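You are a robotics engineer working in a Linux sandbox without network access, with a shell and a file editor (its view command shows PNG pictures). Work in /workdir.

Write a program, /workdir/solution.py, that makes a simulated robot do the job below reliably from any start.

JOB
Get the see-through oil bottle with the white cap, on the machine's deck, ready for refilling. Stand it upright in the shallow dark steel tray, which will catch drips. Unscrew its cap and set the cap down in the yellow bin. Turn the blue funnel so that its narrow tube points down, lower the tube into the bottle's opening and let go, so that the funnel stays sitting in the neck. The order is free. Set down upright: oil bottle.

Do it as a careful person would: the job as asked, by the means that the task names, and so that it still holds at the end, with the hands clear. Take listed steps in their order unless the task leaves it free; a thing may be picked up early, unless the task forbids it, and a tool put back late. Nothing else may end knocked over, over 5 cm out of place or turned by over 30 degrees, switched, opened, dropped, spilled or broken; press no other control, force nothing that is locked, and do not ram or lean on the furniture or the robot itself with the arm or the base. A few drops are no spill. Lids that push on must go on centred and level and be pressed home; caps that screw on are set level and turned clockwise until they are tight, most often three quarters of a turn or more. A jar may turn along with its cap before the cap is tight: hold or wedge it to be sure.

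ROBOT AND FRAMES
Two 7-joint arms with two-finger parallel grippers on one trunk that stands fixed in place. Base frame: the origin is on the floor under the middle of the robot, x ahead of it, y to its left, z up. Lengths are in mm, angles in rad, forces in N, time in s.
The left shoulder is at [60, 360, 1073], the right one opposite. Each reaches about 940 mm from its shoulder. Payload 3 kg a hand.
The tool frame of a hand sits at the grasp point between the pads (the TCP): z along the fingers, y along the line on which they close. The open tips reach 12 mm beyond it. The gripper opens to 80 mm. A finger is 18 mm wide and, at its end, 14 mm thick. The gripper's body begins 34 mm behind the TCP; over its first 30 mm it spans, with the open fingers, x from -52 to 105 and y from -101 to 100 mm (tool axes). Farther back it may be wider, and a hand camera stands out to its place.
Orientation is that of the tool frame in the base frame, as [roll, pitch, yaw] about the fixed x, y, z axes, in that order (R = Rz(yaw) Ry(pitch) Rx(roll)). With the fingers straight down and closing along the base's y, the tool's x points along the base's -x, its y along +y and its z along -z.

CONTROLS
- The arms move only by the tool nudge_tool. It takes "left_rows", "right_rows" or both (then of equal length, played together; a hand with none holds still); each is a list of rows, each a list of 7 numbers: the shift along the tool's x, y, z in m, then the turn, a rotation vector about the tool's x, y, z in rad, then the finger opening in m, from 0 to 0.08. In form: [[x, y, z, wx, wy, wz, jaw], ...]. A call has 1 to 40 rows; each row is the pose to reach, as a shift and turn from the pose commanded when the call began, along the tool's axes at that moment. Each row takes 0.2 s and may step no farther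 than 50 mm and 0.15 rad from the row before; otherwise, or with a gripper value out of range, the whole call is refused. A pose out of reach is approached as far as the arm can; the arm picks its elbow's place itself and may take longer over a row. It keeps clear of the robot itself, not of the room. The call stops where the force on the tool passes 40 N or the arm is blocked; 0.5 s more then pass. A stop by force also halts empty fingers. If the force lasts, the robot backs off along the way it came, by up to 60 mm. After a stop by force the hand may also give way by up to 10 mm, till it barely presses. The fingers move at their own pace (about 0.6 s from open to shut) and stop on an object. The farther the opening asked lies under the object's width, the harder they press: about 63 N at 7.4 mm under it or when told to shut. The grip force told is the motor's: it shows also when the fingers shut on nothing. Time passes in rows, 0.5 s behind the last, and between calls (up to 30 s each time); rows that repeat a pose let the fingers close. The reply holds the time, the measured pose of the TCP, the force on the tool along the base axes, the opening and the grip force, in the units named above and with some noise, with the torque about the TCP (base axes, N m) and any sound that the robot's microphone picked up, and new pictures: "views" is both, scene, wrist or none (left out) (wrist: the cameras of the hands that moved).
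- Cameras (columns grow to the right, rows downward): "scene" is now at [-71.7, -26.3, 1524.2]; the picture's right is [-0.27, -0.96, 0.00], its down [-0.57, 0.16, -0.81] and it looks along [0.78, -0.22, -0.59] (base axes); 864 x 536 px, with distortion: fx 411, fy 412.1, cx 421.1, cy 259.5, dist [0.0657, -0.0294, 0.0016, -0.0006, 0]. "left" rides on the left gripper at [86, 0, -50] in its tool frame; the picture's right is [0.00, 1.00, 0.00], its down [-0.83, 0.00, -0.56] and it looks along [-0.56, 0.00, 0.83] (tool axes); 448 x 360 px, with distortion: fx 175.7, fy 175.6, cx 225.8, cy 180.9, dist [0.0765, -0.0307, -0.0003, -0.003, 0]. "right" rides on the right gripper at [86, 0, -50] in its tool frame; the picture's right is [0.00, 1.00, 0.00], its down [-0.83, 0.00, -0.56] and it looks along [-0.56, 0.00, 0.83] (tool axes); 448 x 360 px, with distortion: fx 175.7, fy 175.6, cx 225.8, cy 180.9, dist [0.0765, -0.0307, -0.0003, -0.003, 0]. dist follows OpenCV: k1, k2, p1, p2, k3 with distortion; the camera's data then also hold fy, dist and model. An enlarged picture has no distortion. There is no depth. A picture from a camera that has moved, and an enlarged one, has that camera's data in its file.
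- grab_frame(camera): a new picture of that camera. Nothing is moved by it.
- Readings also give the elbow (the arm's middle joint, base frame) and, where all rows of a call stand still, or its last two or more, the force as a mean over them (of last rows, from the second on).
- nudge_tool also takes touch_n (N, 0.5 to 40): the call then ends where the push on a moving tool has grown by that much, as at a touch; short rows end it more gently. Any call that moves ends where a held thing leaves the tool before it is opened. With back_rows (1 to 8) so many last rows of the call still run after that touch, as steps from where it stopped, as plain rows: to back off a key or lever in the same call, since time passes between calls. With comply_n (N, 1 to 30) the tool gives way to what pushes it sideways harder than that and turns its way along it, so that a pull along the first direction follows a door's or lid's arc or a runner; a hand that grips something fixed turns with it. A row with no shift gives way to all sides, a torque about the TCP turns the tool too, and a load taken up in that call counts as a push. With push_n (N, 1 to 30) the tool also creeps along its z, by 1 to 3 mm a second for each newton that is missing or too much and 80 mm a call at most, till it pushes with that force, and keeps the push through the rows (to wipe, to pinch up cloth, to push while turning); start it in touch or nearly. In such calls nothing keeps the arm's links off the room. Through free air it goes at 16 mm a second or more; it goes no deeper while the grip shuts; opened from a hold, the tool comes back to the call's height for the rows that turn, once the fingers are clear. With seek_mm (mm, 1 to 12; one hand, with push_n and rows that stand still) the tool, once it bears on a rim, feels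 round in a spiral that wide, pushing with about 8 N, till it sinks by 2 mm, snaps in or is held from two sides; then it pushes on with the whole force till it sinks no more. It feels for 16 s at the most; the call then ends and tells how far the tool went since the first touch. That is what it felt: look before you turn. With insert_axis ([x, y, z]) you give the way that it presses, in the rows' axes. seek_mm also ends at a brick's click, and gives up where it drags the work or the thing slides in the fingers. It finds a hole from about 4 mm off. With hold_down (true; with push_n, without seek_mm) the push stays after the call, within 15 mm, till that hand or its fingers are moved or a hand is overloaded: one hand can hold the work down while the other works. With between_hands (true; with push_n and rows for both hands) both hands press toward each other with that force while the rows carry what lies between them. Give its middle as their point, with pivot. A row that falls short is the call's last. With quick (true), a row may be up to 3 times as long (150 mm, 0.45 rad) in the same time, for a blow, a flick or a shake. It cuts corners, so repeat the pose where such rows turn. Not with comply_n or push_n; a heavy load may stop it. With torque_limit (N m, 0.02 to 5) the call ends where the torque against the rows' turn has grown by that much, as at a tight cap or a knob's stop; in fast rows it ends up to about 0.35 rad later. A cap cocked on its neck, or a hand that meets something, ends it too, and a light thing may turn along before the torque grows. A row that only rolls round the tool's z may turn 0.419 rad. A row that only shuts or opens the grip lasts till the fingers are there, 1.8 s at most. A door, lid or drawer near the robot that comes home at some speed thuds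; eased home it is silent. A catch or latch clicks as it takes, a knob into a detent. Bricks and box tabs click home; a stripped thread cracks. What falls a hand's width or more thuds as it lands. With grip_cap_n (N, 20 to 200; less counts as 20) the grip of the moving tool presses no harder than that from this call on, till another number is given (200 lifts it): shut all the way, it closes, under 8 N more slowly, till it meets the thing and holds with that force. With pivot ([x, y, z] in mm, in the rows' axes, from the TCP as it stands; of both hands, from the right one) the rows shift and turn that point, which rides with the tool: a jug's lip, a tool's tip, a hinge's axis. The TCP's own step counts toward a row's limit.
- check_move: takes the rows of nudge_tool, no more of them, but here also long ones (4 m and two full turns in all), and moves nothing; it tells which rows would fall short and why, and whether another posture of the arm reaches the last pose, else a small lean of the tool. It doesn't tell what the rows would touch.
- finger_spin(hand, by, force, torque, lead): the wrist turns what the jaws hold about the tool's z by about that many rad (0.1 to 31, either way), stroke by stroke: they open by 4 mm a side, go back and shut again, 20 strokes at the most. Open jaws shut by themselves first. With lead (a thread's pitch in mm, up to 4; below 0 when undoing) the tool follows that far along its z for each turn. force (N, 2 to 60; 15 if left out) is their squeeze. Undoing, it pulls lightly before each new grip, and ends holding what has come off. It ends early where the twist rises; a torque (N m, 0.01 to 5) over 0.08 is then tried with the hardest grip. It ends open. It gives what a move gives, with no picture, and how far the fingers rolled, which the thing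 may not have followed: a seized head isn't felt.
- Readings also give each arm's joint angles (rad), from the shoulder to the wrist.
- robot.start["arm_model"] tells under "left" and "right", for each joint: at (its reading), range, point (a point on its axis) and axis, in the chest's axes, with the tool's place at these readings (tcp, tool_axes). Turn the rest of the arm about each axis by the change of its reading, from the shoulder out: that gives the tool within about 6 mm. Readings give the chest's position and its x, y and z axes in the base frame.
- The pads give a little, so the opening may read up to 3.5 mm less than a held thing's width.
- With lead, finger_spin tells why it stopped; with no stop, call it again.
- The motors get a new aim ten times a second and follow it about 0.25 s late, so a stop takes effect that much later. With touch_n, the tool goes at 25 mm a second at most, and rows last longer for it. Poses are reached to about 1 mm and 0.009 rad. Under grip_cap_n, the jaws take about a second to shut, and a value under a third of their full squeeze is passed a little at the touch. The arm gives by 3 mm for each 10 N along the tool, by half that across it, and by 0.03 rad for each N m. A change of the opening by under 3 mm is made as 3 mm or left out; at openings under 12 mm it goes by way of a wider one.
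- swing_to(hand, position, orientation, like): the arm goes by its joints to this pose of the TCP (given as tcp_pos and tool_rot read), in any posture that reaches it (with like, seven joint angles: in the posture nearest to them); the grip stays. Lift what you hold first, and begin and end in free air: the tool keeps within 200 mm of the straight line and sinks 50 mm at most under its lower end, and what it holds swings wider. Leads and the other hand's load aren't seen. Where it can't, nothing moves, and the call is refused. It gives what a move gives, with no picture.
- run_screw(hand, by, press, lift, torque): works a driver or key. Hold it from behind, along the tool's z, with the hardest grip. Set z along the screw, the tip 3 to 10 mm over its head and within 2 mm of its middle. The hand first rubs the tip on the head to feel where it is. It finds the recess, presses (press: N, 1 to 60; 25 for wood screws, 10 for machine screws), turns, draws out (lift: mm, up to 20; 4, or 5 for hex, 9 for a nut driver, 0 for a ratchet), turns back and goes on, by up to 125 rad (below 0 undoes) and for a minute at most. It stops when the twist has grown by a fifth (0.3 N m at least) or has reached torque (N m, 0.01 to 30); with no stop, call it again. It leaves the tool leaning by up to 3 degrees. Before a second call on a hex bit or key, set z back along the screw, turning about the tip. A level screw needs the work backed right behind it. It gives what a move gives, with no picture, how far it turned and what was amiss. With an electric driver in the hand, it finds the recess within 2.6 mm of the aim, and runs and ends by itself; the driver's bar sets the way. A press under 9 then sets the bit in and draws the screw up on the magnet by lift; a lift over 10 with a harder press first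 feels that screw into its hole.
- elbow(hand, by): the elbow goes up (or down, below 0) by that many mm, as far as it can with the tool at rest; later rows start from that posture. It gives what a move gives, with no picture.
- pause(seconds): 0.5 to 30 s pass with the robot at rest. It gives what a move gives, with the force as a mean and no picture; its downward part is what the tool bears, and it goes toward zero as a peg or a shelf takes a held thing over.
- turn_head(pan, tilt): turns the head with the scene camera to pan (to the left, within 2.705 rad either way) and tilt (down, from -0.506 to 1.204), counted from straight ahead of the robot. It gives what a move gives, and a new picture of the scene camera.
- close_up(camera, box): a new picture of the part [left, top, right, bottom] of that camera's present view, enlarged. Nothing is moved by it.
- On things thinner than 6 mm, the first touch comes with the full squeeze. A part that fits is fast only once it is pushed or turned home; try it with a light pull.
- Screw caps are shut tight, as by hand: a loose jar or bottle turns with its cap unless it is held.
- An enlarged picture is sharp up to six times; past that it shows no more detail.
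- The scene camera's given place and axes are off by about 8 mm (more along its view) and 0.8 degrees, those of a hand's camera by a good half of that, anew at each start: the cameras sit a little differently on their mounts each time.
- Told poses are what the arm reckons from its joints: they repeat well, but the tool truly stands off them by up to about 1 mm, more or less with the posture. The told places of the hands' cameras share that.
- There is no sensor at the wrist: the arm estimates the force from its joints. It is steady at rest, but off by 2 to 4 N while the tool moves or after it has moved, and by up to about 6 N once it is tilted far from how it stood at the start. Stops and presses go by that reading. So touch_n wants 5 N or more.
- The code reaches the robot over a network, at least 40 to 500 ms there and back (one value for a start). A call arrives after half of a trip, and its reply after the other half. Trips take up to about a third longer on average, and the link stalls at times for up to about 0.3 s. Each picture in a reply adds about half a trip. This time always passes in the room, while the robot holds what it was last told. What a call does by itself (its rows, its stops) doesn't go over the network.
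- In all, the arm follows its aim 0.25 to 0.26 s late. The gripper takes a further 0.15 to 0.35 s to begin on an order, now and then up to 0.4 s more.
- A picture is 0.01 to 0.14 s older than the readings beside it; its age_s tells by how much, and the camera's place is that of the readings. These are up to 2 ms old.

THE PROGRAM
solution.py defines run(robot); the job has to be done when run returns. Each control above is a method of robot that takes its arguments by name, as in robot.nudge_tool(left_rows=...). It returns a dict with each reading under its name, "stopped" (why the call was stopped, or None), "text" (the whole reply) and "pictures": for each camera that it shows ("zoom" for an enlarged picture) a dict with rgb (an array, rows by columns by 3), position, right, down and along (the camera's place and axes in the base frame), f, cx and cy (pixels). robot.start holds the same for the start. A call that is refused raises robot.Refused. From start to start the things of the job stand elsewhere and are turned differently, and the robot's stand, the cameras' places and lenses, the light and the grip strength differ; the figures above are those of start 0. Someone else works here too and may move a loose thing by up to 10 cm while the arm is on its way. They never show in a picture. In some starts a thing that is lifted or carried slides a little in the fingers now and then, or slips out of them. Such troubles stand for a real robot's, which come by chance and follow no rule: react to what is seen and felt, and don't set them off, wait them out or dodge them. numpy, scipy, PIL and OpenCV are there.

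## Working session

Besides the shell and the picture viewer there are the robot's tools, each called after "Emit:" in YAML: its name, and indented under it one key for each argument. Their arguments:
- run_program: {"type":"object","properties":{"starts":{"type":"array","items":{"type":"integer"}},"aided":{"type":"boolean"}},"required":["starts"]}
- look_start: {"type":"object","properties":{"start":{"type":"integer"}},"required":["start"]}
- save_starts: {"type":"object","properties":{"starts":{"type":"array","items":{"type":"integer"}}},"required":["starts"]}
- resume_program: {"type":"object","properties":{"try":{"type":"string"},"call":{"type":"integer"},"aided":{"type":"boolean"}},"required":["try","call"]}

Start 0 reads:
clock: 0.0
left_tcp_pos: [509.9, 125.3, 1288.4]
left_tool_rot: [-3.141, 0.0, -3.142]
left_contact_force: [0.0, 0.0, 0.0]
left_wrist_torque: [0.0, 0.0, 0.0]
left_gripper_width: 80.1
left_grasp_force: 0.0
left_joint angles: [0.38, -0.136, 0.091, 1.665, 0.012, 1.613, 0.471]
left_elbow: [93.1, 338.9, 1396.9]
right_tcp_pos: [494.7, -290.2, 1196.4]
right_tool_rot: [3.142, 0.0, -3.141]
right_contact_force: [0.0, 0.0, 0.0]
right_wrist_torque: [0.0, 0.0, 0.0]
right_gripper_width: 80.1
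right_grasp_force: 0.1
right_joint angles: [0.068, -0.38, 0.077, 2.147, 0.03, 1.375, 0.133]
right_elbow: [19.0, -356.0, 1397.0]
chest position: [0.1, 0.0, 1072.9]
chest axes: [[1.0, 0.0, 0.0], [0.0, 1.0, 0.0], [0.0, 0.0, 1.0]]
head pan, tilt: [-0.278, 0.628]
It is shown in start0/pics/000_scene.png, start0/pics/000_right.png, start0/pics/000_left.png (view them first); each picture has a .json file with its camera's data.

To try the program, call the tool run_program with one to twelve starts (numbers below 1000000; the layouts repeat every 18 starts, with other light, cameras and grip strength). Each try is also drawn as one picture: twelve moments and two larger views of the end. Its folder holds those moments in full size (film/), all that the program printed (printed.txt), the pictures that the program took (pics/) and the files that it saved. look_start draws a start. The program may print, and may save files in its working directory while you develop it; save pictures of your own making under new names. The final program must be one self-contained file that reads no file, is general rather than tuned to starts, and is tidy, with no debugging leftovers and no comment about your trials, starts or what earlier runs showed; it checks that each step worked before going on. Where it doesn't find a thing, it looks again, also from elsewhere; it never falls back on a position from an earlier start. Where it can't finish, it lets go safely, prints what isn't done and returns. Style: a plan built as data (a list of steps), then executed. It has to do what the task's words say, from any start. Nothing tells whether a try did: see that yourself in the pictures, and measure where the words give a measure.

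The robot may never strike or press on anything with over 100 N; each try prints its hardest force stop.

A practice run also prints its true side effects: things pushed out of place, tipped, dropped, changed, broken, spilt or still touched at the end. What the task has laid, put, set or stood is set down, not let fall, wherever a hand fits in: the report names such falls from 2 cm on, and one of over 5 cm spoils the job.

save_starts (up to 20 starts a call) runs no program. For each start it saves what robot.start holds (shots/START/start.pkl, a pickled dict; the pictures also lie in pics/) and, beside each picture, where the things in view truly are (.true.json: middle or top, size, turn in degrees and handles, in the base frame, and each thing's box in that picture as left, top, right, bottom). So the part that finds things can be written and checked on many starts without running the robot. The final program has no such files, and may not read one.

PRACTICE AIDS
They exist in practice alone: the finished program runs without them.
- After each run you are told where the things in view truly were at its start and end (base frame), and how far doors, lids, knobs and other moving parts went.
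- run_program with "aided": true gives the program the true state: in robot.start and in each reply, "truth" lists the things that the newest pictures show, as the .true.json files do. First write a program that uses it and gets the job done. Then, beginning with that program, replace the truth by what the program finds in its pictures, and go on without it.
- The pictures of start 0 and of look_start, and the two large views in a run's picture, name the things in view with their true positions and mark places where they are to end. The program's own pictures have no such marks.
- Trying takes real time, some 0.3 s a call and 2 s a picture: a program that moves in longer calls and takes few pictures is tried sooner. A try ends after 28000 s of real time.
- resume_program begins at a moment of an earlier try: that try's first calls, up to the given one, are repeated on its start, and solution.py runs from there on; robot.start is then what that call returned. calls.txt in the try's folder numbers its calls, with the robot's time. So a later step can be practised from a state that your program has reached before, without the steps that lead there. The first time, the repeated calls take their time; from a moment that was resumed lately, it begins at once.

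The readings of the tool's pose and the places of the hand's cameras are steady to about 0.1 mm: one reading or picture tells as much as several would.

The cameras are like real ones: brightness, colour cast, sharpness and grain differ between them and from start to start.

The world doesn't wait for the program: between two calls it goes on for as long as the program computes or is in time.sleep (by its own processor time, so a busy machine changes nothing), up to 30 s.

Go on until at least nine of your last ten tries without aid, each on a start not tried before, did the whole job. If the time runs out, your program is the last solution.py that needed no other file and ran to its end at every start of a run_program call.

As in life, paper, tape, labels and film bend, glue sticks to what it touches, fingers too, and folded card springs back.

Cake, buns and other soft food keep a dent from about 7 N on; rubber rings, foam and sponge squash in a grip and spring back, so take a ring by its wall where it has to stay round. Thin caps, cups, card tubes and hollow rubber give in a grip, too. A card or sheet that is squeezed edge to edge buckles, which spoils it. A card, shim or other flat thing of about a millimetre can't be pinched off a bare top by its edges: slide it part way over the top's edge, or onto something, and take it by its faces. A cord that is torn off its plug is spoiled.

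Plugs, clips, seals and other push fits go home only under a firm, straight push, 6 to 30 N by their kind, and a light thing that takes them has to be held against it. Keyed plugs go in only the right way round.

```bash
cd /workdir; ls -laR . | head -50; cat start0/pics/*.json; nproc; python3 -V; python3 -c "import cv2, scipy, numpy; print(cv2.__version__, scipy.__version__, numpy.__version__)"
```

```text
.:
total 16
drwxr-xr-x  4 agent agent 4096 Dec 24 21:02 .
drwxr-xr-x 22 root  root  4096 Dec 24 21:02 ..
drwxr-xr-x  2 agent agent 4096 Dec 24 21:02 pics
drwxr-xr-x  3 agent agent 4096 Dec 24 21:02 start0

./pics:
total 8
drwxr-xr-x 2 agent agent 4096 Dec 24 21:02 .
drwxr-xr-x 4 agent agent 4096 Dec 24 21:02 ..

./start0:
total 12
drwxr-xr-x 3 agent agent 4096 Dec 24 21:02 .
drwxr-xr-x 4 agent agent 4096 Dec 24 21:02 ..
drwxr-xr-x 2 agent agent 4096 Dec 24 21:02 pics

./start0/pics:
total 988
drwxr-xr-x 2 agent agent   4096 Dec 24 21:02 .
drwxr-xr-x 3 agent agent   4096 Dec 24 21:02 ..
-rw-r--r-- 1 agent agent    270 Jan  1  1970 000_left.json
-rw-r--r-- 1 agent agent 239574 Jan  1  1970 000_left.png
-rw-r--r-- 1 agent agent    273 Jan  1  1970 000_right.json
-rw-r--r-- 1 agent agent 192688 Jan  1  1970 000_right.png
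-rw-r--r-- 1 agent agent    276 Jan  1  1970 000_scene.json
-rw-r--r-- 1 agent agent 550158 Jan  1  1970 000_scene.png
{"position": [425.1, 125.3, 1339.4], "right": [0.0003, 1.0, -0.001], "down": [0.8272, 0.0004, 0.562], "along": [0.5619, -0.001, -0.8272], "f": 175.7, "cx": 225.8, "cy": 180.9, "fy": 175.6, "dist": [0.0765, -0.0307, -0.0003, -0.003, 0], "model": "radial", "age_s": 0.044}{"position": [408.7, -290.0, 1246.1], "right": [-0.0003, 1.0, -0.0004], "down": [0.827, 0.0005, 0.5621], "along": [0.5621, -0.0002, -0.827], "f": 175.7, "cx": 225.8, "cy": 180.9, "fy": 175.6, "dist": [0.0765, -0.0307, -0.0003, -0.003, 0], "model": "radial", "age_s": 0.045}{"position": [-71.7, -26.3, 1524.2], "right": [-0.2742, -0.9617, 0.0], "down": [-0.5656, 0.1613, -0.8087], "along": [0.7778, -0.2218, -0.5882], "f": 411.0, "cx": 421.1, "cy": 259.5, "fy": 412.1, "dist": [0.0657, -0.0294, 0.0016, -0.0006, 0], "model": "radial", "age_s": 0.026}2
Python 3.13.15
4.12.0 1.16.1 2.3.5
```

View /workdir/start0/pics/000_scene.png

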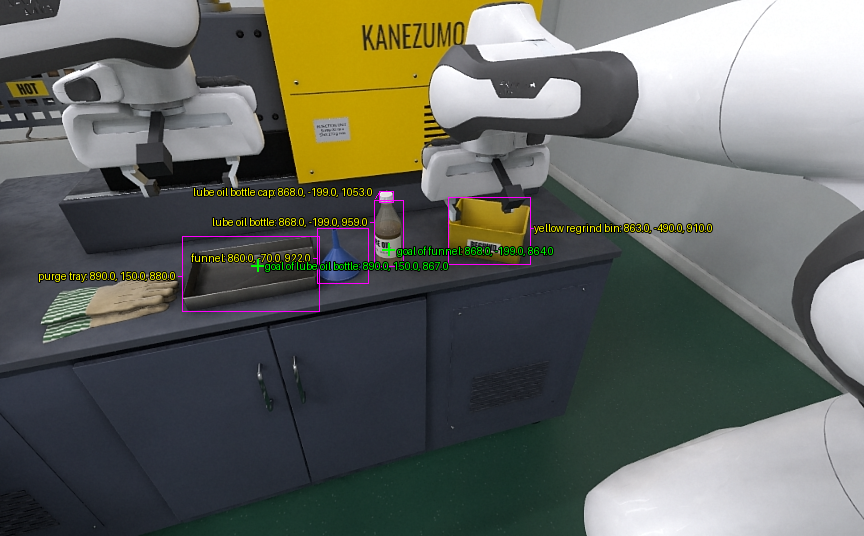

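View /workdir/start0/pics/000_right.png

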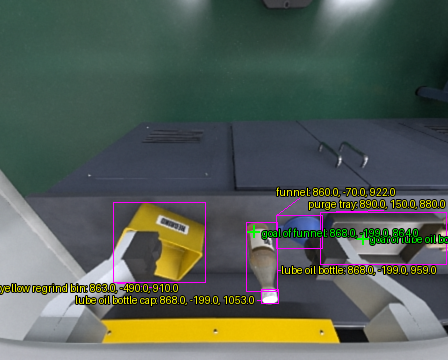

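View /workdir/start0/pics/000_left.png

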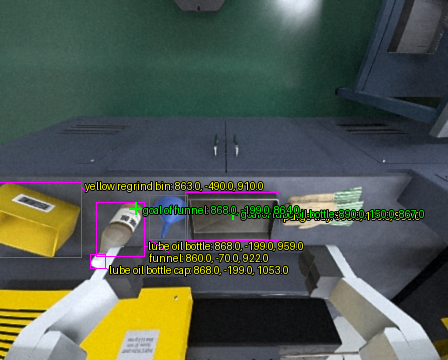

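Emit:
save_starts:
  starts: [0,1,2,3,4,5,6,7,8,9,10,11,12,13,14,15,16,17]

```text
shots/0: start.pkl, pics/000_scene.true.json, pics/000_right.true.json, pics/000_left.true.json
shots/1: start.pkl, pics/000_scene.true.json, pics/000_right.true.json, pics/000_left.true.json
shots/2: start.pkl, pics/000_scene.true.json, pics/000_right.true.json, pics/000_left.true.json
shots/3: start.pkl, pics/000_scene.true.json, pics/000_right.true.json, pics/000_left.true.json
shots/4: start.pkl, pics/000_scene.true.json, pics/000_right.true.json, pics/000_left.true.json
shots/5: start.pkl, pics/000_scene.true.json, pics/000_right.true.json, pics/000_left.true.json
shots/6: start.pkl, pics/000_scene.true.json, pics/000_right.true.json, pics/000_left.true.json
shots/7: start.pkl, pics/000_scene.true.json, pics/000_right.true.json, pics/000_left.true.json
shots/8: start.pkl, pics/000_scene.true.json, pics/000_right.true.json, pics/000_left.true.json
shots/9: start.pkl, pics/000_scene.true.json, pics/000_right.true.json, pics/000_left.true.json
shots/10: start.pkl, pics/000_scene.true.json, pics/000_right.true.json, pics/000_left.true.json
shots/11: start.pkl, pics/000_scene.true.json, pics/000_right.true.json, pics/000_left.true.json
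shots/12: start.pkl, pics/000_scene.true.json, pics/000_right.true.json, pics/000_left.true.json
shots/13: start.pkl, pics/000_scene.true.json, pics/000_right.true.json, pics/000_left.true.json
shots/14: start.pkl, pics/000_scene.true.json, pics/000_right.true.json, pics/000_left.true.json
shots/15: start.pkl, pics/000_scene.true.json, pics/000_right.true.json, pics/000_left.true.json
shots/16: start.pkl, pics/000_scene.true.json, pics/000_right.true.json, pics/000_left.true.json
shots/17: start.pkl, pics/000_scene.true.json, pics/000_right.true.json, pics/000_left.true.json
```

```bash
cd /workdir; ls -R shots/0; cat shots/0/pics/000_scene.true.json; python3 -c "
import pickle, numpy as np
s=pickle.load(open('shots/0/start.pkl','rb'))
for k,v in s.items():
    if k=='pictures':
        for c,p in v.items(): print(c,{a:(b.shape if hasattr(b,'shape') and b.size>20 else b) for a,b in p.items()})
    else: print(k,':',v)
"
```

```text
shots/0:
pics
start.pkl

shots/0/pics:
000_left.json
000_left.png
000_left.true.json
000_right.json
000_right.png
000_right.true.json
000_scene.json
000_scene.png
000_scene.true.json
{"time_s": 0.0, "things": [{"name": "lube oil bottle", "centre": [868.0, -199.0, 959.0], "size": [72.0, 72.0, 198.0], "yaw": -148.0, "tilt": 0, "foot_top_z": [860.0, 1058.0], "box": [374, 200, 403, 266]}, {"name": "purge tray", "centre": [890.0, 150.0, 880.0], "size": [200.0, 300.0, 40.0], "yaw": 0.0, "tilt": 0, "foot_top_z": [860.0, 900.0], "box": [182, 236, 319, 311]}, {"name": "yellow regrind bin", "centre": [863.0, -490.0, 910.0], "size": [200.0, 160.0, 100.0], "yaw": -123.0, "tilt": 0, "foot_top_z": [860.0, 960.0], "box": [448, 197, 530, 264]}, {"name": "funnel", "centre": [860.0, -70.0, 922.0], "size": [135.0, 115.0, 125.0], "yaw": -90.0, "tilt": 0, "foot_top_z":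 [860.0, 985.0], "box": [317, 228, 368, 283]}, {"name": "oil bottle", "top": [868.0, -199.0, 864.0], "size": [49.0, 49.0], "yaw": -148.0}, {"name": "lube oil bottle cap", "centre": [868.0, -199.0, 1053.0], "size": [34.0, 34.0, 16.0], "yaw": -148.0, "tilt": 0, "foot_top_z": [1045.0, 1061.0], "box": [379, 191, 393, 202]}]}stopped : None
text : clock: 0.0
left_tcp_pos: [509.9, 125.3, 1288.4]
left_tool_rot: [-3.141, 0.0, -3.142]
left_contact_force: [0.0, 0.0, 0.0]
left_wrist_torque: [0.0, 0.0, 0.0]
left_gripper_width: 80.1
left_grasp_force: 0.0
left_joint angles: [0.38, -0.136, 0.091, 1.665, 0.012, 1.613, 0.471]
left_elbow: [93.1, 338.9, 1396.9]
right_tcp_pos: [494.7, -290.2, 1196.4]
right_tool_rot: [3.142, 0.0, -3.141]
right_contact_force: [0.0, 0.0, 0.0]
right_wrist_torque: [0.0, 0.0, 0.0]
right_gripper_width: 80.1
right_grasp_force: 0.1
right_joint angles: [0.068, -0.38, 0.077, 2.147, 0.03, 1.375, 0.133]
right_elbow: [19.0, -356.0, 1397.0]
chest position: [0.1, 0.0, 1072.9]
chest axes: [[1.0, 0.0, 0.0], [0.0, 1.0, 0.0], [0.0, 0.0, 1.0]]
head pan, tilt: [-0.278, 0.628]
clock : 0.0
left_tcp_pos : [509.9, 125.3, 1288.4]
left_tool_rot : [-3.141, 0.0, -3.142]
left_contact_force : [0.0, 0.0, 0.0]
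left_wrist_torque : [0.0, 0.0, 0.0]
left_gripper_width : 80.1
left_grasp_force : 0.0
left_joint angles : [0.38, -0.136, 0.091, 1.665, 0.012, 1.613, 0.471]
left_elbow : [93.1, 338.9, 1396.9]
right_tcp_pos : [494.7, -290.2, 1196.4]
right_tool_rot : [3.142, 0.0, -3.141]
right_contact_force : [0.0, 0.0, 0.0]
right_wrist_torque : [0.0, 0.0, 0.0]
right_gripper_width : 80.1
right_grasp_force : 0.1
right_joint angles : [0.068, -0.38, 0.077, 2.147, 0.03, 1.375, 0.133]
right_elbow : [19.0, -356.0, 1397.0]
chest position : [0.1, 0.0, 1072.9]
chest axes : [[1.0, 0.0, 0.0], [0.0, 1.0, 0.0], [0.0, 0.0, 1.0]]
head pan, tilt : [-0.278, 0.628]
scene {'position': array([ -71.7,  -26.3, 1524.2]), 'right': array([-0.2742, -0.9617,  0.    ]), 'down': array([-0.5656,  0.1613, -0.8087]), 'along': array([ 0.7778, -0.2218, -0.5882]), 'f': 411.0, 'cx': 421.1, 'cy': 259.5, 'fy': 412.1, 'dist': array([ 0.0657, -0.0294,  0.0016, -0.0006,  0.    ]), 'model': 'radial', 'age_s': 0.026, 'rgb': (536, 864, 3)}
right {'position': array([ 408.7, -290. , 1246.1]), 'right': array([-3.e-04,  1.e+00, -4.e-04]), 'down': array([8.270e-01, 5.000e-04, 5.621e-01]), 'along': array([ 5.621e-01, -2.000e-04, -8.270e-01]), 'f': 175.7, 'cx': 225.8, 'cy': 180.9, 'fy': 175.6, 'dist': array([ 0.0765, -0.0307, -0.0003, -0.003 ,  0.    ]), 'model': 'radial', 'age_s': 0.045, 'rgb': (360, 448, 3)}
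left {'position': array([ 425.1,  125.3, 1339.4]), 'right': array([ 3.e-04,  1.e+00, -1.e-03]), 'down': array([8.272e-01, 4.000e-04, 5.620e-01]), 'along': array([ 0.5619, -0.001 , -0.8272]), 'f': 175.7, 'cx': 225.8, 'cy': 180.9, 'fy': 175.6, 'dist': array([ 0.0765, -0.0307, -0.0003, -0.003 ,  0.    ]), 'model': 'radial', 'age_s': 0.044, 'rgb': (360, 448, 3)}
arm_model : {'left': {'at': [0.38083, -0.13579, 0.09058, 1.66487, 0.01257, 1.61181, 0.47054], 'range': [[-2.86234, 2.86234], [-1.72788, 1.72788], [-2.86234, 2.86234], [0.10472, 3.03687], [-2.86234, 2.86234], [-0.57596, 3.12414], [-3.64774, 2.07694]], 'point': [[60.0, 360.0, 0.0], [60.0, 360.0, 0.0], [20.3, 375.9, 313.1], [93.1, 338.7, 324.2], [431.5, 165.2, 422.4], [431.5, 165.2, 422.4], [509.9, 125.3, 315.4]], 'axis': [[0.0, 0.0, -1.0], [0.3717, 0.9284, 0.0], [0.1257, -0.0503, -0.9908], [0.4533, 0.8913, 0.0122], [-0.8903, 0.4534, -0.0411], [0.4538, 0.8911, -0.0003], [0.0001, 0.0003, 1.0]], 'slides': [False, False, False, False, False, False, False], 'tcp': [509.9, 125.2, 215.4], 'tool_axes': [[-1.0, 0.0006, 0.0001], [0.0006, 1.0, -0.0003], [-0.0001, -0.0003, -1.0]]}, 'right': {'at': [0.06754, -0.38066, 0.07697, 2.14606, 0.02932, 1.37532, 0.13334], 'range': [[-2.86234, 2.86234], [-1.72788, 1.72788], [-2.86234, 2.86234], [0.10472, 3.03687], [-2.86234, 2.86234], [-0.57596, 3.12414], [-3.64774, 2.07694]], 'point': [[60.0, -360.0, 0.0], [60.0, -360.0, 0.0], [-57.2, -367.9, 293.4], [18.6, -356.4, 323.9], [407.5, -301.9, 330.3], [407.5, -301.9, 330.3], [494.7, -290.2, 223.3]], 'axis': [[0.0, 0.0, 1.0], [-0.0674, 0.9977, 0.0], [-0.3708, -0.0251, 0.9284], [-0.1384, 0.99, -0.0286], [0.9723, 0.1303, -0.1942], [-0.1328, 0.9911, 0.0002], [0.0, 0.0002, -1.0]], 'slides': [False, False, False, False, False, False, False], 'tcp': [494.7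, -290.2, 123.3], 'tool_axes': [[-1.0, 0.0001, 0.0], [0.0001, 1.0, 0.0002], [0.0, 0.0002, -1.0]]}}
```

```bash
cd /workdir; python3 -c "
import pickle, numpy as np, json
from PIL import Image
for i in range(18):
    s=pickle.load(open(f'shots/{i}/start.pkl','rb'))
    print(i, 'L',s['left_tcp_pos'],s['left_tool_rot'],'R',s['right_tcp_pos'],s['right_tool_rot'],s['chest position'],s['head pan, tilt'], s['pictures']['scene']['position'], s['pictures']['scene']['f'],s['pictures']['left']['f'],s['pictures']['right']['f'])
    seen={}
    for c in ['scene','left','right']:
        for t in json.load(open(f'shots/{i}/pics/000_{c}.true.json'))['things']:
            seen.setdefault(t['name'],t)
    for n,t in seen.items():
        print('    ',n,t.get('centre',t.get('top')),t['size'],t['yaw'],t.get('tilt'),t.get('foot_top_z'))
for k in range(3):
    im=Image.new('RGB',(864*2,536*3))
    for j in range(6):
        i=k*6+j
        s=pickle.load(open(f'shots/{i}/start.pkl','rb'))
        im.paste(Image.fromarray(s['pictures']['scene']['rgb']),((j%2)*864,(j//2)*536))
    im.save(f'pics/sheet{k}.png')
"
```

```text
0 L [509.9, 125.3, 1288.4] [-3.141, 0.0, -3.142] R [494.7, -290.2, 1196.4] [3.142, 0.0, -3.141] [0.1, 0.0, 1072.9] [-0.278, 0.628] [ -71.7  -26.3 1524.2] 411.0 175.7 175.7
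     lube oil bottle [868.0, -199.0, 959.0] [72.0, 72.0, 198.0] -148.0 0 [860.0, 1058.0]
     purge tray [890.0, 150.0, 880.0] [200.0, 300.0, 40.0] 0.0 0 [860.0, 900.0]
     yellow regrind bin [863.0, -490.0, 910.0] [200.0, 160.0, 100.0] -123.0 0 [860.0, 960.0]
     funnel [860.0, -70.0, 922.0] [135.0, 115.0, 125.0] -90.0 0 [860.0, 985.0]
     oil bottle [868.0, -199.0, 864.0] [49.0, 49.0] -148.0 None None
     lube oil bottle cap [868.0, -199.0, 1053.0] [34.0, 34.0, 16.0] -148.0 0 [1045.0, 1061.0]
1 L [627.7, 78.4, 1231.3] [3.142, 0.0, 3.141] R [578.0, -391.3, 1250.4] [-3.142, 0.0, -3.142] [-0.1, -0.0, 1072.7] [-0.01, 0.785] [-7.5300e+01 -9.0000e-01  1.5096e+03] 344.9 175.7 175.7
     lube oil bottle [880.0, -216.0, 959.0] [72.0, 72.0, 198.0] -148.0 0 [860.0, 1058.0]
     purge tray [749.0, 78.0, 880.0] [200.0, 300.0, 40.0] -91.0 0 [860.0, 900.0]
     yellow regrind bin [842.0, -487.0, 910.0] [200.0, 160.0, 100.0] -148.0 0 [860.0, 960.0]
     funnel [678.0, -183.0, 922.0] [135.0, 115.0, 125.0] -100.0 0 [860.0, 985.0]
     oil bottle [880.0, -216.0, 864.0] [49.0, 49.0] -148.0 None None
     lube oil bottle cap [880.0, -216.0, 1053.0] [34.0, 34.0, 16.0] -148.0 0 [1045.0, 1061.0]
2 L [555.7, 67.5, 1242.1] [3.142, 0.0, 3.141] R [515.4, -310.5, 1280.9] [3.141, 0.0, 3.142] [0.0, -0.2, 1073.0] [0.131, 0.723] [ -72.8   12.1 1515.4] 408.1 175.7 175.7
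     lube oil bottle [939.0, -290.0, 959.0] [72.0, 72.0, 198.0] -178.0 0 [860.0, 1058.0]
     purge tray [822.0, 140.0, 880.0] [200.0, 300.0, 40.0] 83.0 0 [860.0, 900.0]
     yellow regrind bin [835.0, -487.0, 910.0] [200.0, 160.0, 100.0] -174.0 0 [860.0, 960.0]
     funnel [762.0, -88.0, 922.0] [135.0, 115.0, 125.0] -30.0 0 [860.0, 985.0]
     oil bottle [939.0, -290.0, 864.0] [49.0, 49.0] -178.0 None None
3 L [481.9, 56.4, 1281.7] [-3.14, 0.002, -3.141] R [467.6, -312.2, 1269.7] [-3.141, 0.0, -3.142] [-0.0, 0.0, 1072.9] [-0.103, 0.599] [ -67.4  -10.1 1527. ] 393.4 175.7 175.7
     lube oil bottle [889.0, -321.0, 959.0] [72.0, 72.0, 198.0] -75.0 0 [860.0, 1058.0]
     purge tray [838.0, 87.0, 880.0] [200.0, 300.0, 40.0] -85.0 0 [860.0, 900.0]
     yellow regrind bin [727.0, -504.0, 910.0] [200.0, 160.0, 100.0] -37.0 0 [860.0, 960.0]
     funnel [760.0, -120.0, 922.0] [135.0, 115.0, 125.0] -90.0 0 [860.0, 985.0]
     oil bottle [889.0, -321.0, 864.0] [49.0, 49.0] -75.0 None None
4 L [567.2, 162.7, 1267.2] [-3.142, 0.0, -3.14] R [529.0, -296.6, 1199.8] [-3.142, 0.0, -3.141] [-0.0, -0.1, 1073.1] [0.04, 0.506] [ -64.1    4.  1536.2] 384.2 175.7 175.7
     lube oil bottle [749.0, -203.0, 959.0] [72.0, 72.0, 198.0] -124.0 0 [860.0, 1058.0]
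     purge tray [792.0, 147.0, 880.0] [200.0, 300.0, 40.0] 85.0 0 [860.0, 900.0]
     yellow regrind bin [878.0, -424.0, 910.0] [200.0, 160.0, 100.0] -161.0 0 [860.0, 960.0]
     funnel [810.0, -70.0, 922.0] [135.0, 115.0, 125.0] -90.0 0 [860.0, 985.0]
     oil bottle [749.0, -203.0, 864.0] [49.0, 49.0] -124.0 None None
     lube oil bottle cap [749.0, -203.0, 1053.0] [34.0, 34.0, 16.0] -124.0 0 [1045.0, 1061.0]
5 L [544.1, 80.0, 1292.6] [3.142, 0.0, -3.141] R [457.0, -270.8, 1213.4] [-3.142, 0.0, -3.141] [0.1, -0.0, 1073.1] [-0.185, 0.412] [ -63.6  -18.9 1545.8] 393.3 175.7 175.7
     lube oil bottle [793.0, -277.0, 959.0] [72.0, 72.0, 198.0] -95.0 0 [860.0, 1058.0]
     purge tray [840.0, 150.0, 880.0] [200.0, 300.0, 40.0] 0.0 0 [860.0, 900.0]
     yellow regrind bin [804.0, -458.0, 910.0] [200.0, 160.0, 100.0] 115.0 0 [860.0, 960.0]
     funnel [945.0, -158.0, 922.0] [135.0, 115.0, 125.0] -136.0 0 [860.0, 985.0]
     oil bottle [793.0, -277.0, 864.0] [49.0, 49.0] -95.0 None None
     lube oil bottle cap [793.0, -277.0, 1053.0] [34.0, 34.0, 16.0] -95.0 0 [1045.0, 1061.0]
6 L [549.7, 115.8, 1248.2] [-3.141, 0.0, -3.141] R [433.5, -305.0, 1193.7] [-3.142, 0.0, 3.141] [0.0, 0.1, 1072.9] [0.223, 0.49] [ -66.1   22.3 1537.6] 357.0 175.7 175.7
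     lube oil bottle [767.0, -259.0, 959.0] [72.0, 72.0, 198.0] 117.0 0 [860.0, 1058.0]
     purge tray [836.0, 69.0, 880.0] [200.0, 300.0, 40.0] -117.0 0 [860.0, 900.0]
     yellow regrind bin [893.0, -429.0, 910.0] [200.0, 160.0, 100.0] -83.0 0 [860.0, 960.0]
     funnel [933.0, -173.0, 922.0] [135.0, 115.0, 125.0] 4.0 0 [860.0, 985.0]
     oil bottle [767.0, -259.0, 864.0] [49.0, 49.0] 117.0 None None
     lube oil bottle cap [767.0, -259.0, 1053.0] [34.0, 34.0, 16.0] 117.0 0 [1045.0, 1061.0]
7 L [514.9, 135.5, 1239.9] [-3.141, 0.0, 3.141] R [546.3, -418.9, 1255.5] [3.14, 0.0, -3.14] [-0.1, 0.1, 1073.0] [-0.218, 0.833] [ -80.   -18.6 1505.4] 356.2 175.7 175.7
     lube oil bottle [675.0, -261.0, 959.0] [72.0, 72.0, 198.0] -45.0 0 [860.0, 1058.0]
     purge tray [772.0, 174.0, 880.0] [200.0, 300.0, 40.0] -95.0 0 [860.0, 900.0]
     yellow regrind bin [832.0, -497.0, 910.0] [200.0, 160.0, 100.0] 50.0 0 [860.0, 960.0]
     funnel [900.0, -158.0, 922.0] [135.0, 115.0, 125.0] 94.0 0 [860.0, 985.0]
     oil bottle [675.0, -261.0, 864.0] [49.0, 49.0] -45.0 None None
     lube oil bottle cap [675.0, -261.0, 1053.0] [34.0, 34.0, 16.0] -45.0 0 [1045.0, 1061.0]
8 L [485.8, 167.7, 1223.1] [-3.14, 0.002, -3.14] R [573.2, -269.8, 1205.7] [3.14, 0.002, -3.141] [0.2, 0.2, 1073.1] [-0.127, 0.705] [ -72.1  -11.8 1516.9] 370.3 175.7 175.7
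     lube oil bottle [909.0, -129.0, 959.0] [72.0, 72.0, 198.0] -6.0 0 [860.0, 1058.0]
     purge tray [790.0, 150.0, 880.0] [200.0, 300.0, 40.0] 0.0 0 [860.0, 900.0]
     yellow regrind bin [805.0, -499.0, 910.0] [200.0, 160.0, 100.0] -74.0 0 [860.0, 960.0]
     funnel [760.0, -70.0, 922.0] [135.0, 115.0, 125.0] -90.0 0 [860.0, 985.0]
     oil bottle [909.0, -129.0, 864.0] [49.0, 49.0] -6.0 None None
     lube oil bottle cap [909.0, -129.0, 1053.0] [34.0, 34.0, 16.0] -6.0 0 [1045.0, 1061.0]
9 L [567.5, 169.7, 1220.2] [3.141, 0.0, -3.141] R [604.2, -305.5, 1254.8] [3.141, 0.0, -3.141] [-0.0, 0.1, 1072.9] [-0.225, 0.595] [ -69.2  -21.7 1527.3] 383.9 175.7 175.7
     lube oil bottle [692.0, -79.0, 959.0] [72.0, 72.0, 198.0] 68.0 0 [860.0, 1058.0]
     purge tray [851.0, 109.0, 880.0] [200.0, 300.0, 40.0] -86.0 0 [860.0, 900.0]
     yellow regrind bin [744.0, -347.0, 910.0] [200.0, 160.0, 100.0] -5.0 0 [860.0, 960.0]
     funnel [877.0, -119.0, 922.0] [135.0, 115.0, 125.0] -29.0 0 [860.0, 985.0]
     oil bottle [692.0, -79.0, 864.0] [49.0, 49.0] 68.0 None None
     lube oil bottle cap [692.0, -79.0, 1053.0] [34.0, 34.0, 16.0] 68.0 0 [1045.0, 1061.0]
10 L [594.8, 157.6, 1193.8] [-3.141, 0.0, 3.141] R [486.0, -230.8, 1246.7] [-3.141, 0.0, 3.14] [-0.0, -0.2, 1073.1] [-0.182, 0.546] [ -66.7  -17.9 1532.3] 343.8 175.7 175.7
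     lube oil bottle [900.0, -132.0, 959.0] [72.0, 72.0, 198.0] 120.0 0 [860.0, 1058.0]
     purge tray [760.0, 165.0, 880.0] [200.0, 300.0, 40.0] -81.0 0 [860.0, 900.0]
     yellow regrind bin [742.0, -408.0, 910.0] [200.0, 160.0, 100.0] 124.0 0 [860.0, 960.0]
     funnel [760.0, -70.0, 922.0] [135.0, 115.0, 125.0] -90.0 0 [860.0, 985.0]
     oil bottle [900.0, -132.0, 864.0] [49.0, 49.0] 120.0 None None
     lube oil bottle cap [900.0, -132.0, 1053.0] [34.0, 34.0, 16.0] 120.0 0 [1045.0, 1061.0]
11 L [545.3, 49.0, 1275.9] [3.14, 0.0, 3.141] R [494.6, -404.1, 1264.6] [3.141, -0.002, 3.14] [-0.0, -0.1, 1073.1] [-0.049, 0.508] [ -64.1   -4.9 1536. ] 404.5 175.7 175.7
     lube oil bottle [743.0, -326.0, 959.0] [72.0, 72.0, 198.0] -16.0 0 [860.0, 1058.0]
     purge tray [790.0, 200.0, 880.0] [200.0, 300.0, 40.0] 0.0 0 [860.0, 900.0]
     yellow regrind bin [760.0, -529.0, 910.0] [200.0, 160.0, 100.0] 32.0 0 [860.0, 960.0]
     funnel [766.0, -135.0, 922.0] [135.0, 115.0, 125.0] 118.0 0 [860.0, 985.0]
     oil bottle [743.0, -326.0, 864.0] [49.0, 49.0] -16.0 None None
     lube oil bottle cap [743.0, -326.0, 1053.0] [34.0, 34.0, 16.0] -16.0 0 [1045.0, 1061.0]
12 L [484.3, 202.9, 1247.4] [-3.142, 0.0, -3.141] R [527.9, -294.0, 1288.1] [-3.141, 0.0, -3.141] [-0.0, -0.1, 1073.0] [0.115, 0.398] [ -62.4   11.7 1547. ] 351.5 175.7 175.7
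     lube oil bottle [948.0, -171.0, 959.0] [72.0, 72.0, 198.0] 87.0 0 [860.0, 1058.0]
     purge tray [891.0, 176.0, 880.0] [200.0, 300.0, 40.0] -87.0 0 [860.0, 900.0]
     yellow regrind bin [828.0, -356.0, 910.0] [200.0, 160.0, 100.0] 97.0 0 [860.0, 960.0]
     funnel [810.0, -20.0, 922.0] [135.0, 115.0, 125.0] -90.0 0 [860.0, 985.0]
     oil bottle [948.0, -171.0, 864.0] [49.0, 49.0] 87.0 None None
13 L [484.5, 11.1, 1299.3] [3.14, 0.0, 3.14] R [500.8, -395.3, 1210.5] [3.141, 0.0, -3.14] [-0.1, -0.1, 1072.9] [-0.096, 0.803] [ -74.3   -8.6 1505.8] 381.9 175.7 175.7
     lube oil bottle [778.0, -368.0, 959.0] [72.0, 72.0, 198.0] -9.0 0 [860.0, 1058.0]
     purge tray [840.0, 150.0, 880.0] [200.0, 300.0, 40.0] 0.0 0 [860.0, 900.0]
     yellow regrind bin [941.0, -451.0, 910.0] [200.0, 160.0, 100.0] 79.0 0 [860.0, 960.0]
     funnel [941.0, -236.0, 922.0] [135.0, 115.0, 125.0] 39.0 0 [860.0, 985.0]
     oil bottle [778.0, -368.0, 864.0] [49.0, 49.0] -9.0 None None
     lube oil bottle cap [778.0, -368.0, 1053.0] [34.0, 34.0, 16.0] -9.0 0 [1045.0, 1061.0]
14 L [550.3, 128.9, 1212.5] [3.142, 0.0, 3.142] R [571.1, -368.1, 1254.2] [-3.141, 0.0, 3.141] [0.0, 0.1, 1073.2] [-0.016, 0.618] [ -67.6   -1.6 1525.2] 372.6 175.7 175.7
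     lube oil bottle [810.0, -251.0, 959.0] [72.0, 72.0, 198.0] 126.0 0 [860.0, 1058.0]
     purge tray [890.0, 100.0, 880.0] [200.0, 300.0, 40.0] 0.0 0 [860.0, 900.0]
     yellow regrind bin [919.0, -591.0, 910.0] [200.0, 160.0, 100.0] -45.0 0 [860.0, 960.0]
     funnel [860.0, -120.0, 922.0] [135.0, 115.0, 125.0] -90.0 0 [860.0, 985.0]
     oil bottle [810.0, -251.0, 864.0] [49.0, 49.0] 126.0 None None
     lube oil bottle cap [810.0, -251.0, 1053.0] [34.0, 34.0, 16.0] 126.0 0 [1045.0, 1061.0]
15 L [563.8, 128.0, 1208.4] [3.141, 0.0, -3.141] R [505.6, -313.3, 1216.7] [-3.141, 0.0, 3.142] [0.1, 0.2, 1073.0] [0.124, 0.819] [ -77.7   10.8 1506.8] 345.3 175.7 175.7
     lube oil bottle [888.0, -201.0, 959.0] [72.0, 72.0, 198.0] -73.0 0 [860.0, 1058.0]
     purge tray [840.0, 150.0, 880.0] [200.0, 300.0, 40.0] 0.0 0 [860.0, 900.0]
     yellow regrind bin [916.0, -460.0, 910.0] [200.0, 160.0, 100.0] 8.0 0 [860.0, 960.0]
     funnel [746.0, -148.0, 922.0] [135.0, 115.0, 125.0] 89.0 0 [860.0, 985.0]
     oil bottle [888.0, -201.0, 864.0] [49.0, 49.0] -73.0 None None
     lube oil bottle cap [888.0, -201.0, 1053.0] [34.0, 34.0, 16.0] -73.0 0 [1045.0, 1061.0]
16 L [544.7, 171.0, 1281.6] [3.142, 0.0, 3.141] R [483.7, -370.9, 1246.4] [3.142, 0.002, -3.14] [-0.2, -0.0, 1073.2] [-0.278, 0.674] [ -73.5  -25.8 1519.8] 344.8 175.7 175.7
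     lube oil bottle [925.0, -218.0, 959.0] [72.0, 72.0, 198.0] 98.0 0 [860.0, 1058.0]
     purge tray [808.0, 179.0, 880.0] [200.0, 300.0, 40.0] -86.0 0 [860.0, 900.0]
     yellow regrind bin [837.0, -448.0, 910.0] [200.0, 160.0, 100.0] 54.0 0 [860.0, 960.0]
     funnel [778.0, -155.0, 922.0] [135.0, 115.0, 125.0] 89.0 0 [860.0, 985.0]
     oil bottle [925.0, -218.0, 864.0] [49.0, 49.0] 98.0 None None
17 L [626.9, 136.3, 1202.2] [3.142, 0.0, 3.141] R [528.0, -333.1, 1283.6] [-3.14, 0.0, -3.14] [-0.1, 0.0, 1072.9] [0.227, 0.543] [ -67.6   22.3 1532.6] 444.1 175.7 175.7
     lube oil bottle [929.0, -105.0, 959.0] [72.0, 72.0, 198.0] 11.0 0 [860.0, 1058.0]
     purge tray [840.0, 100.0, 880.0] [200.0, 300.0, 40.0] 0.0 0 [860.0, 900.0]
     yellow regrind bin [803.0, -560.0, 910.0] [200.0, 160.0, 100.0] -86.0 0 [860.0, 960.0]
     funnel [810.0, -120.0, 922.0] [135.0, 115.0, 125.0] -90.0 0 [860.0, 985.0]
     oil bottle [929.0, -105.0, 864.0] [49.0, 49.0] 11.0 None None
     lube oil bottle cap [929.0, -105.0, 1053.0] [34.0, 34.0, 16.0] 11.0 0 [1045.0, 1061.0]
```

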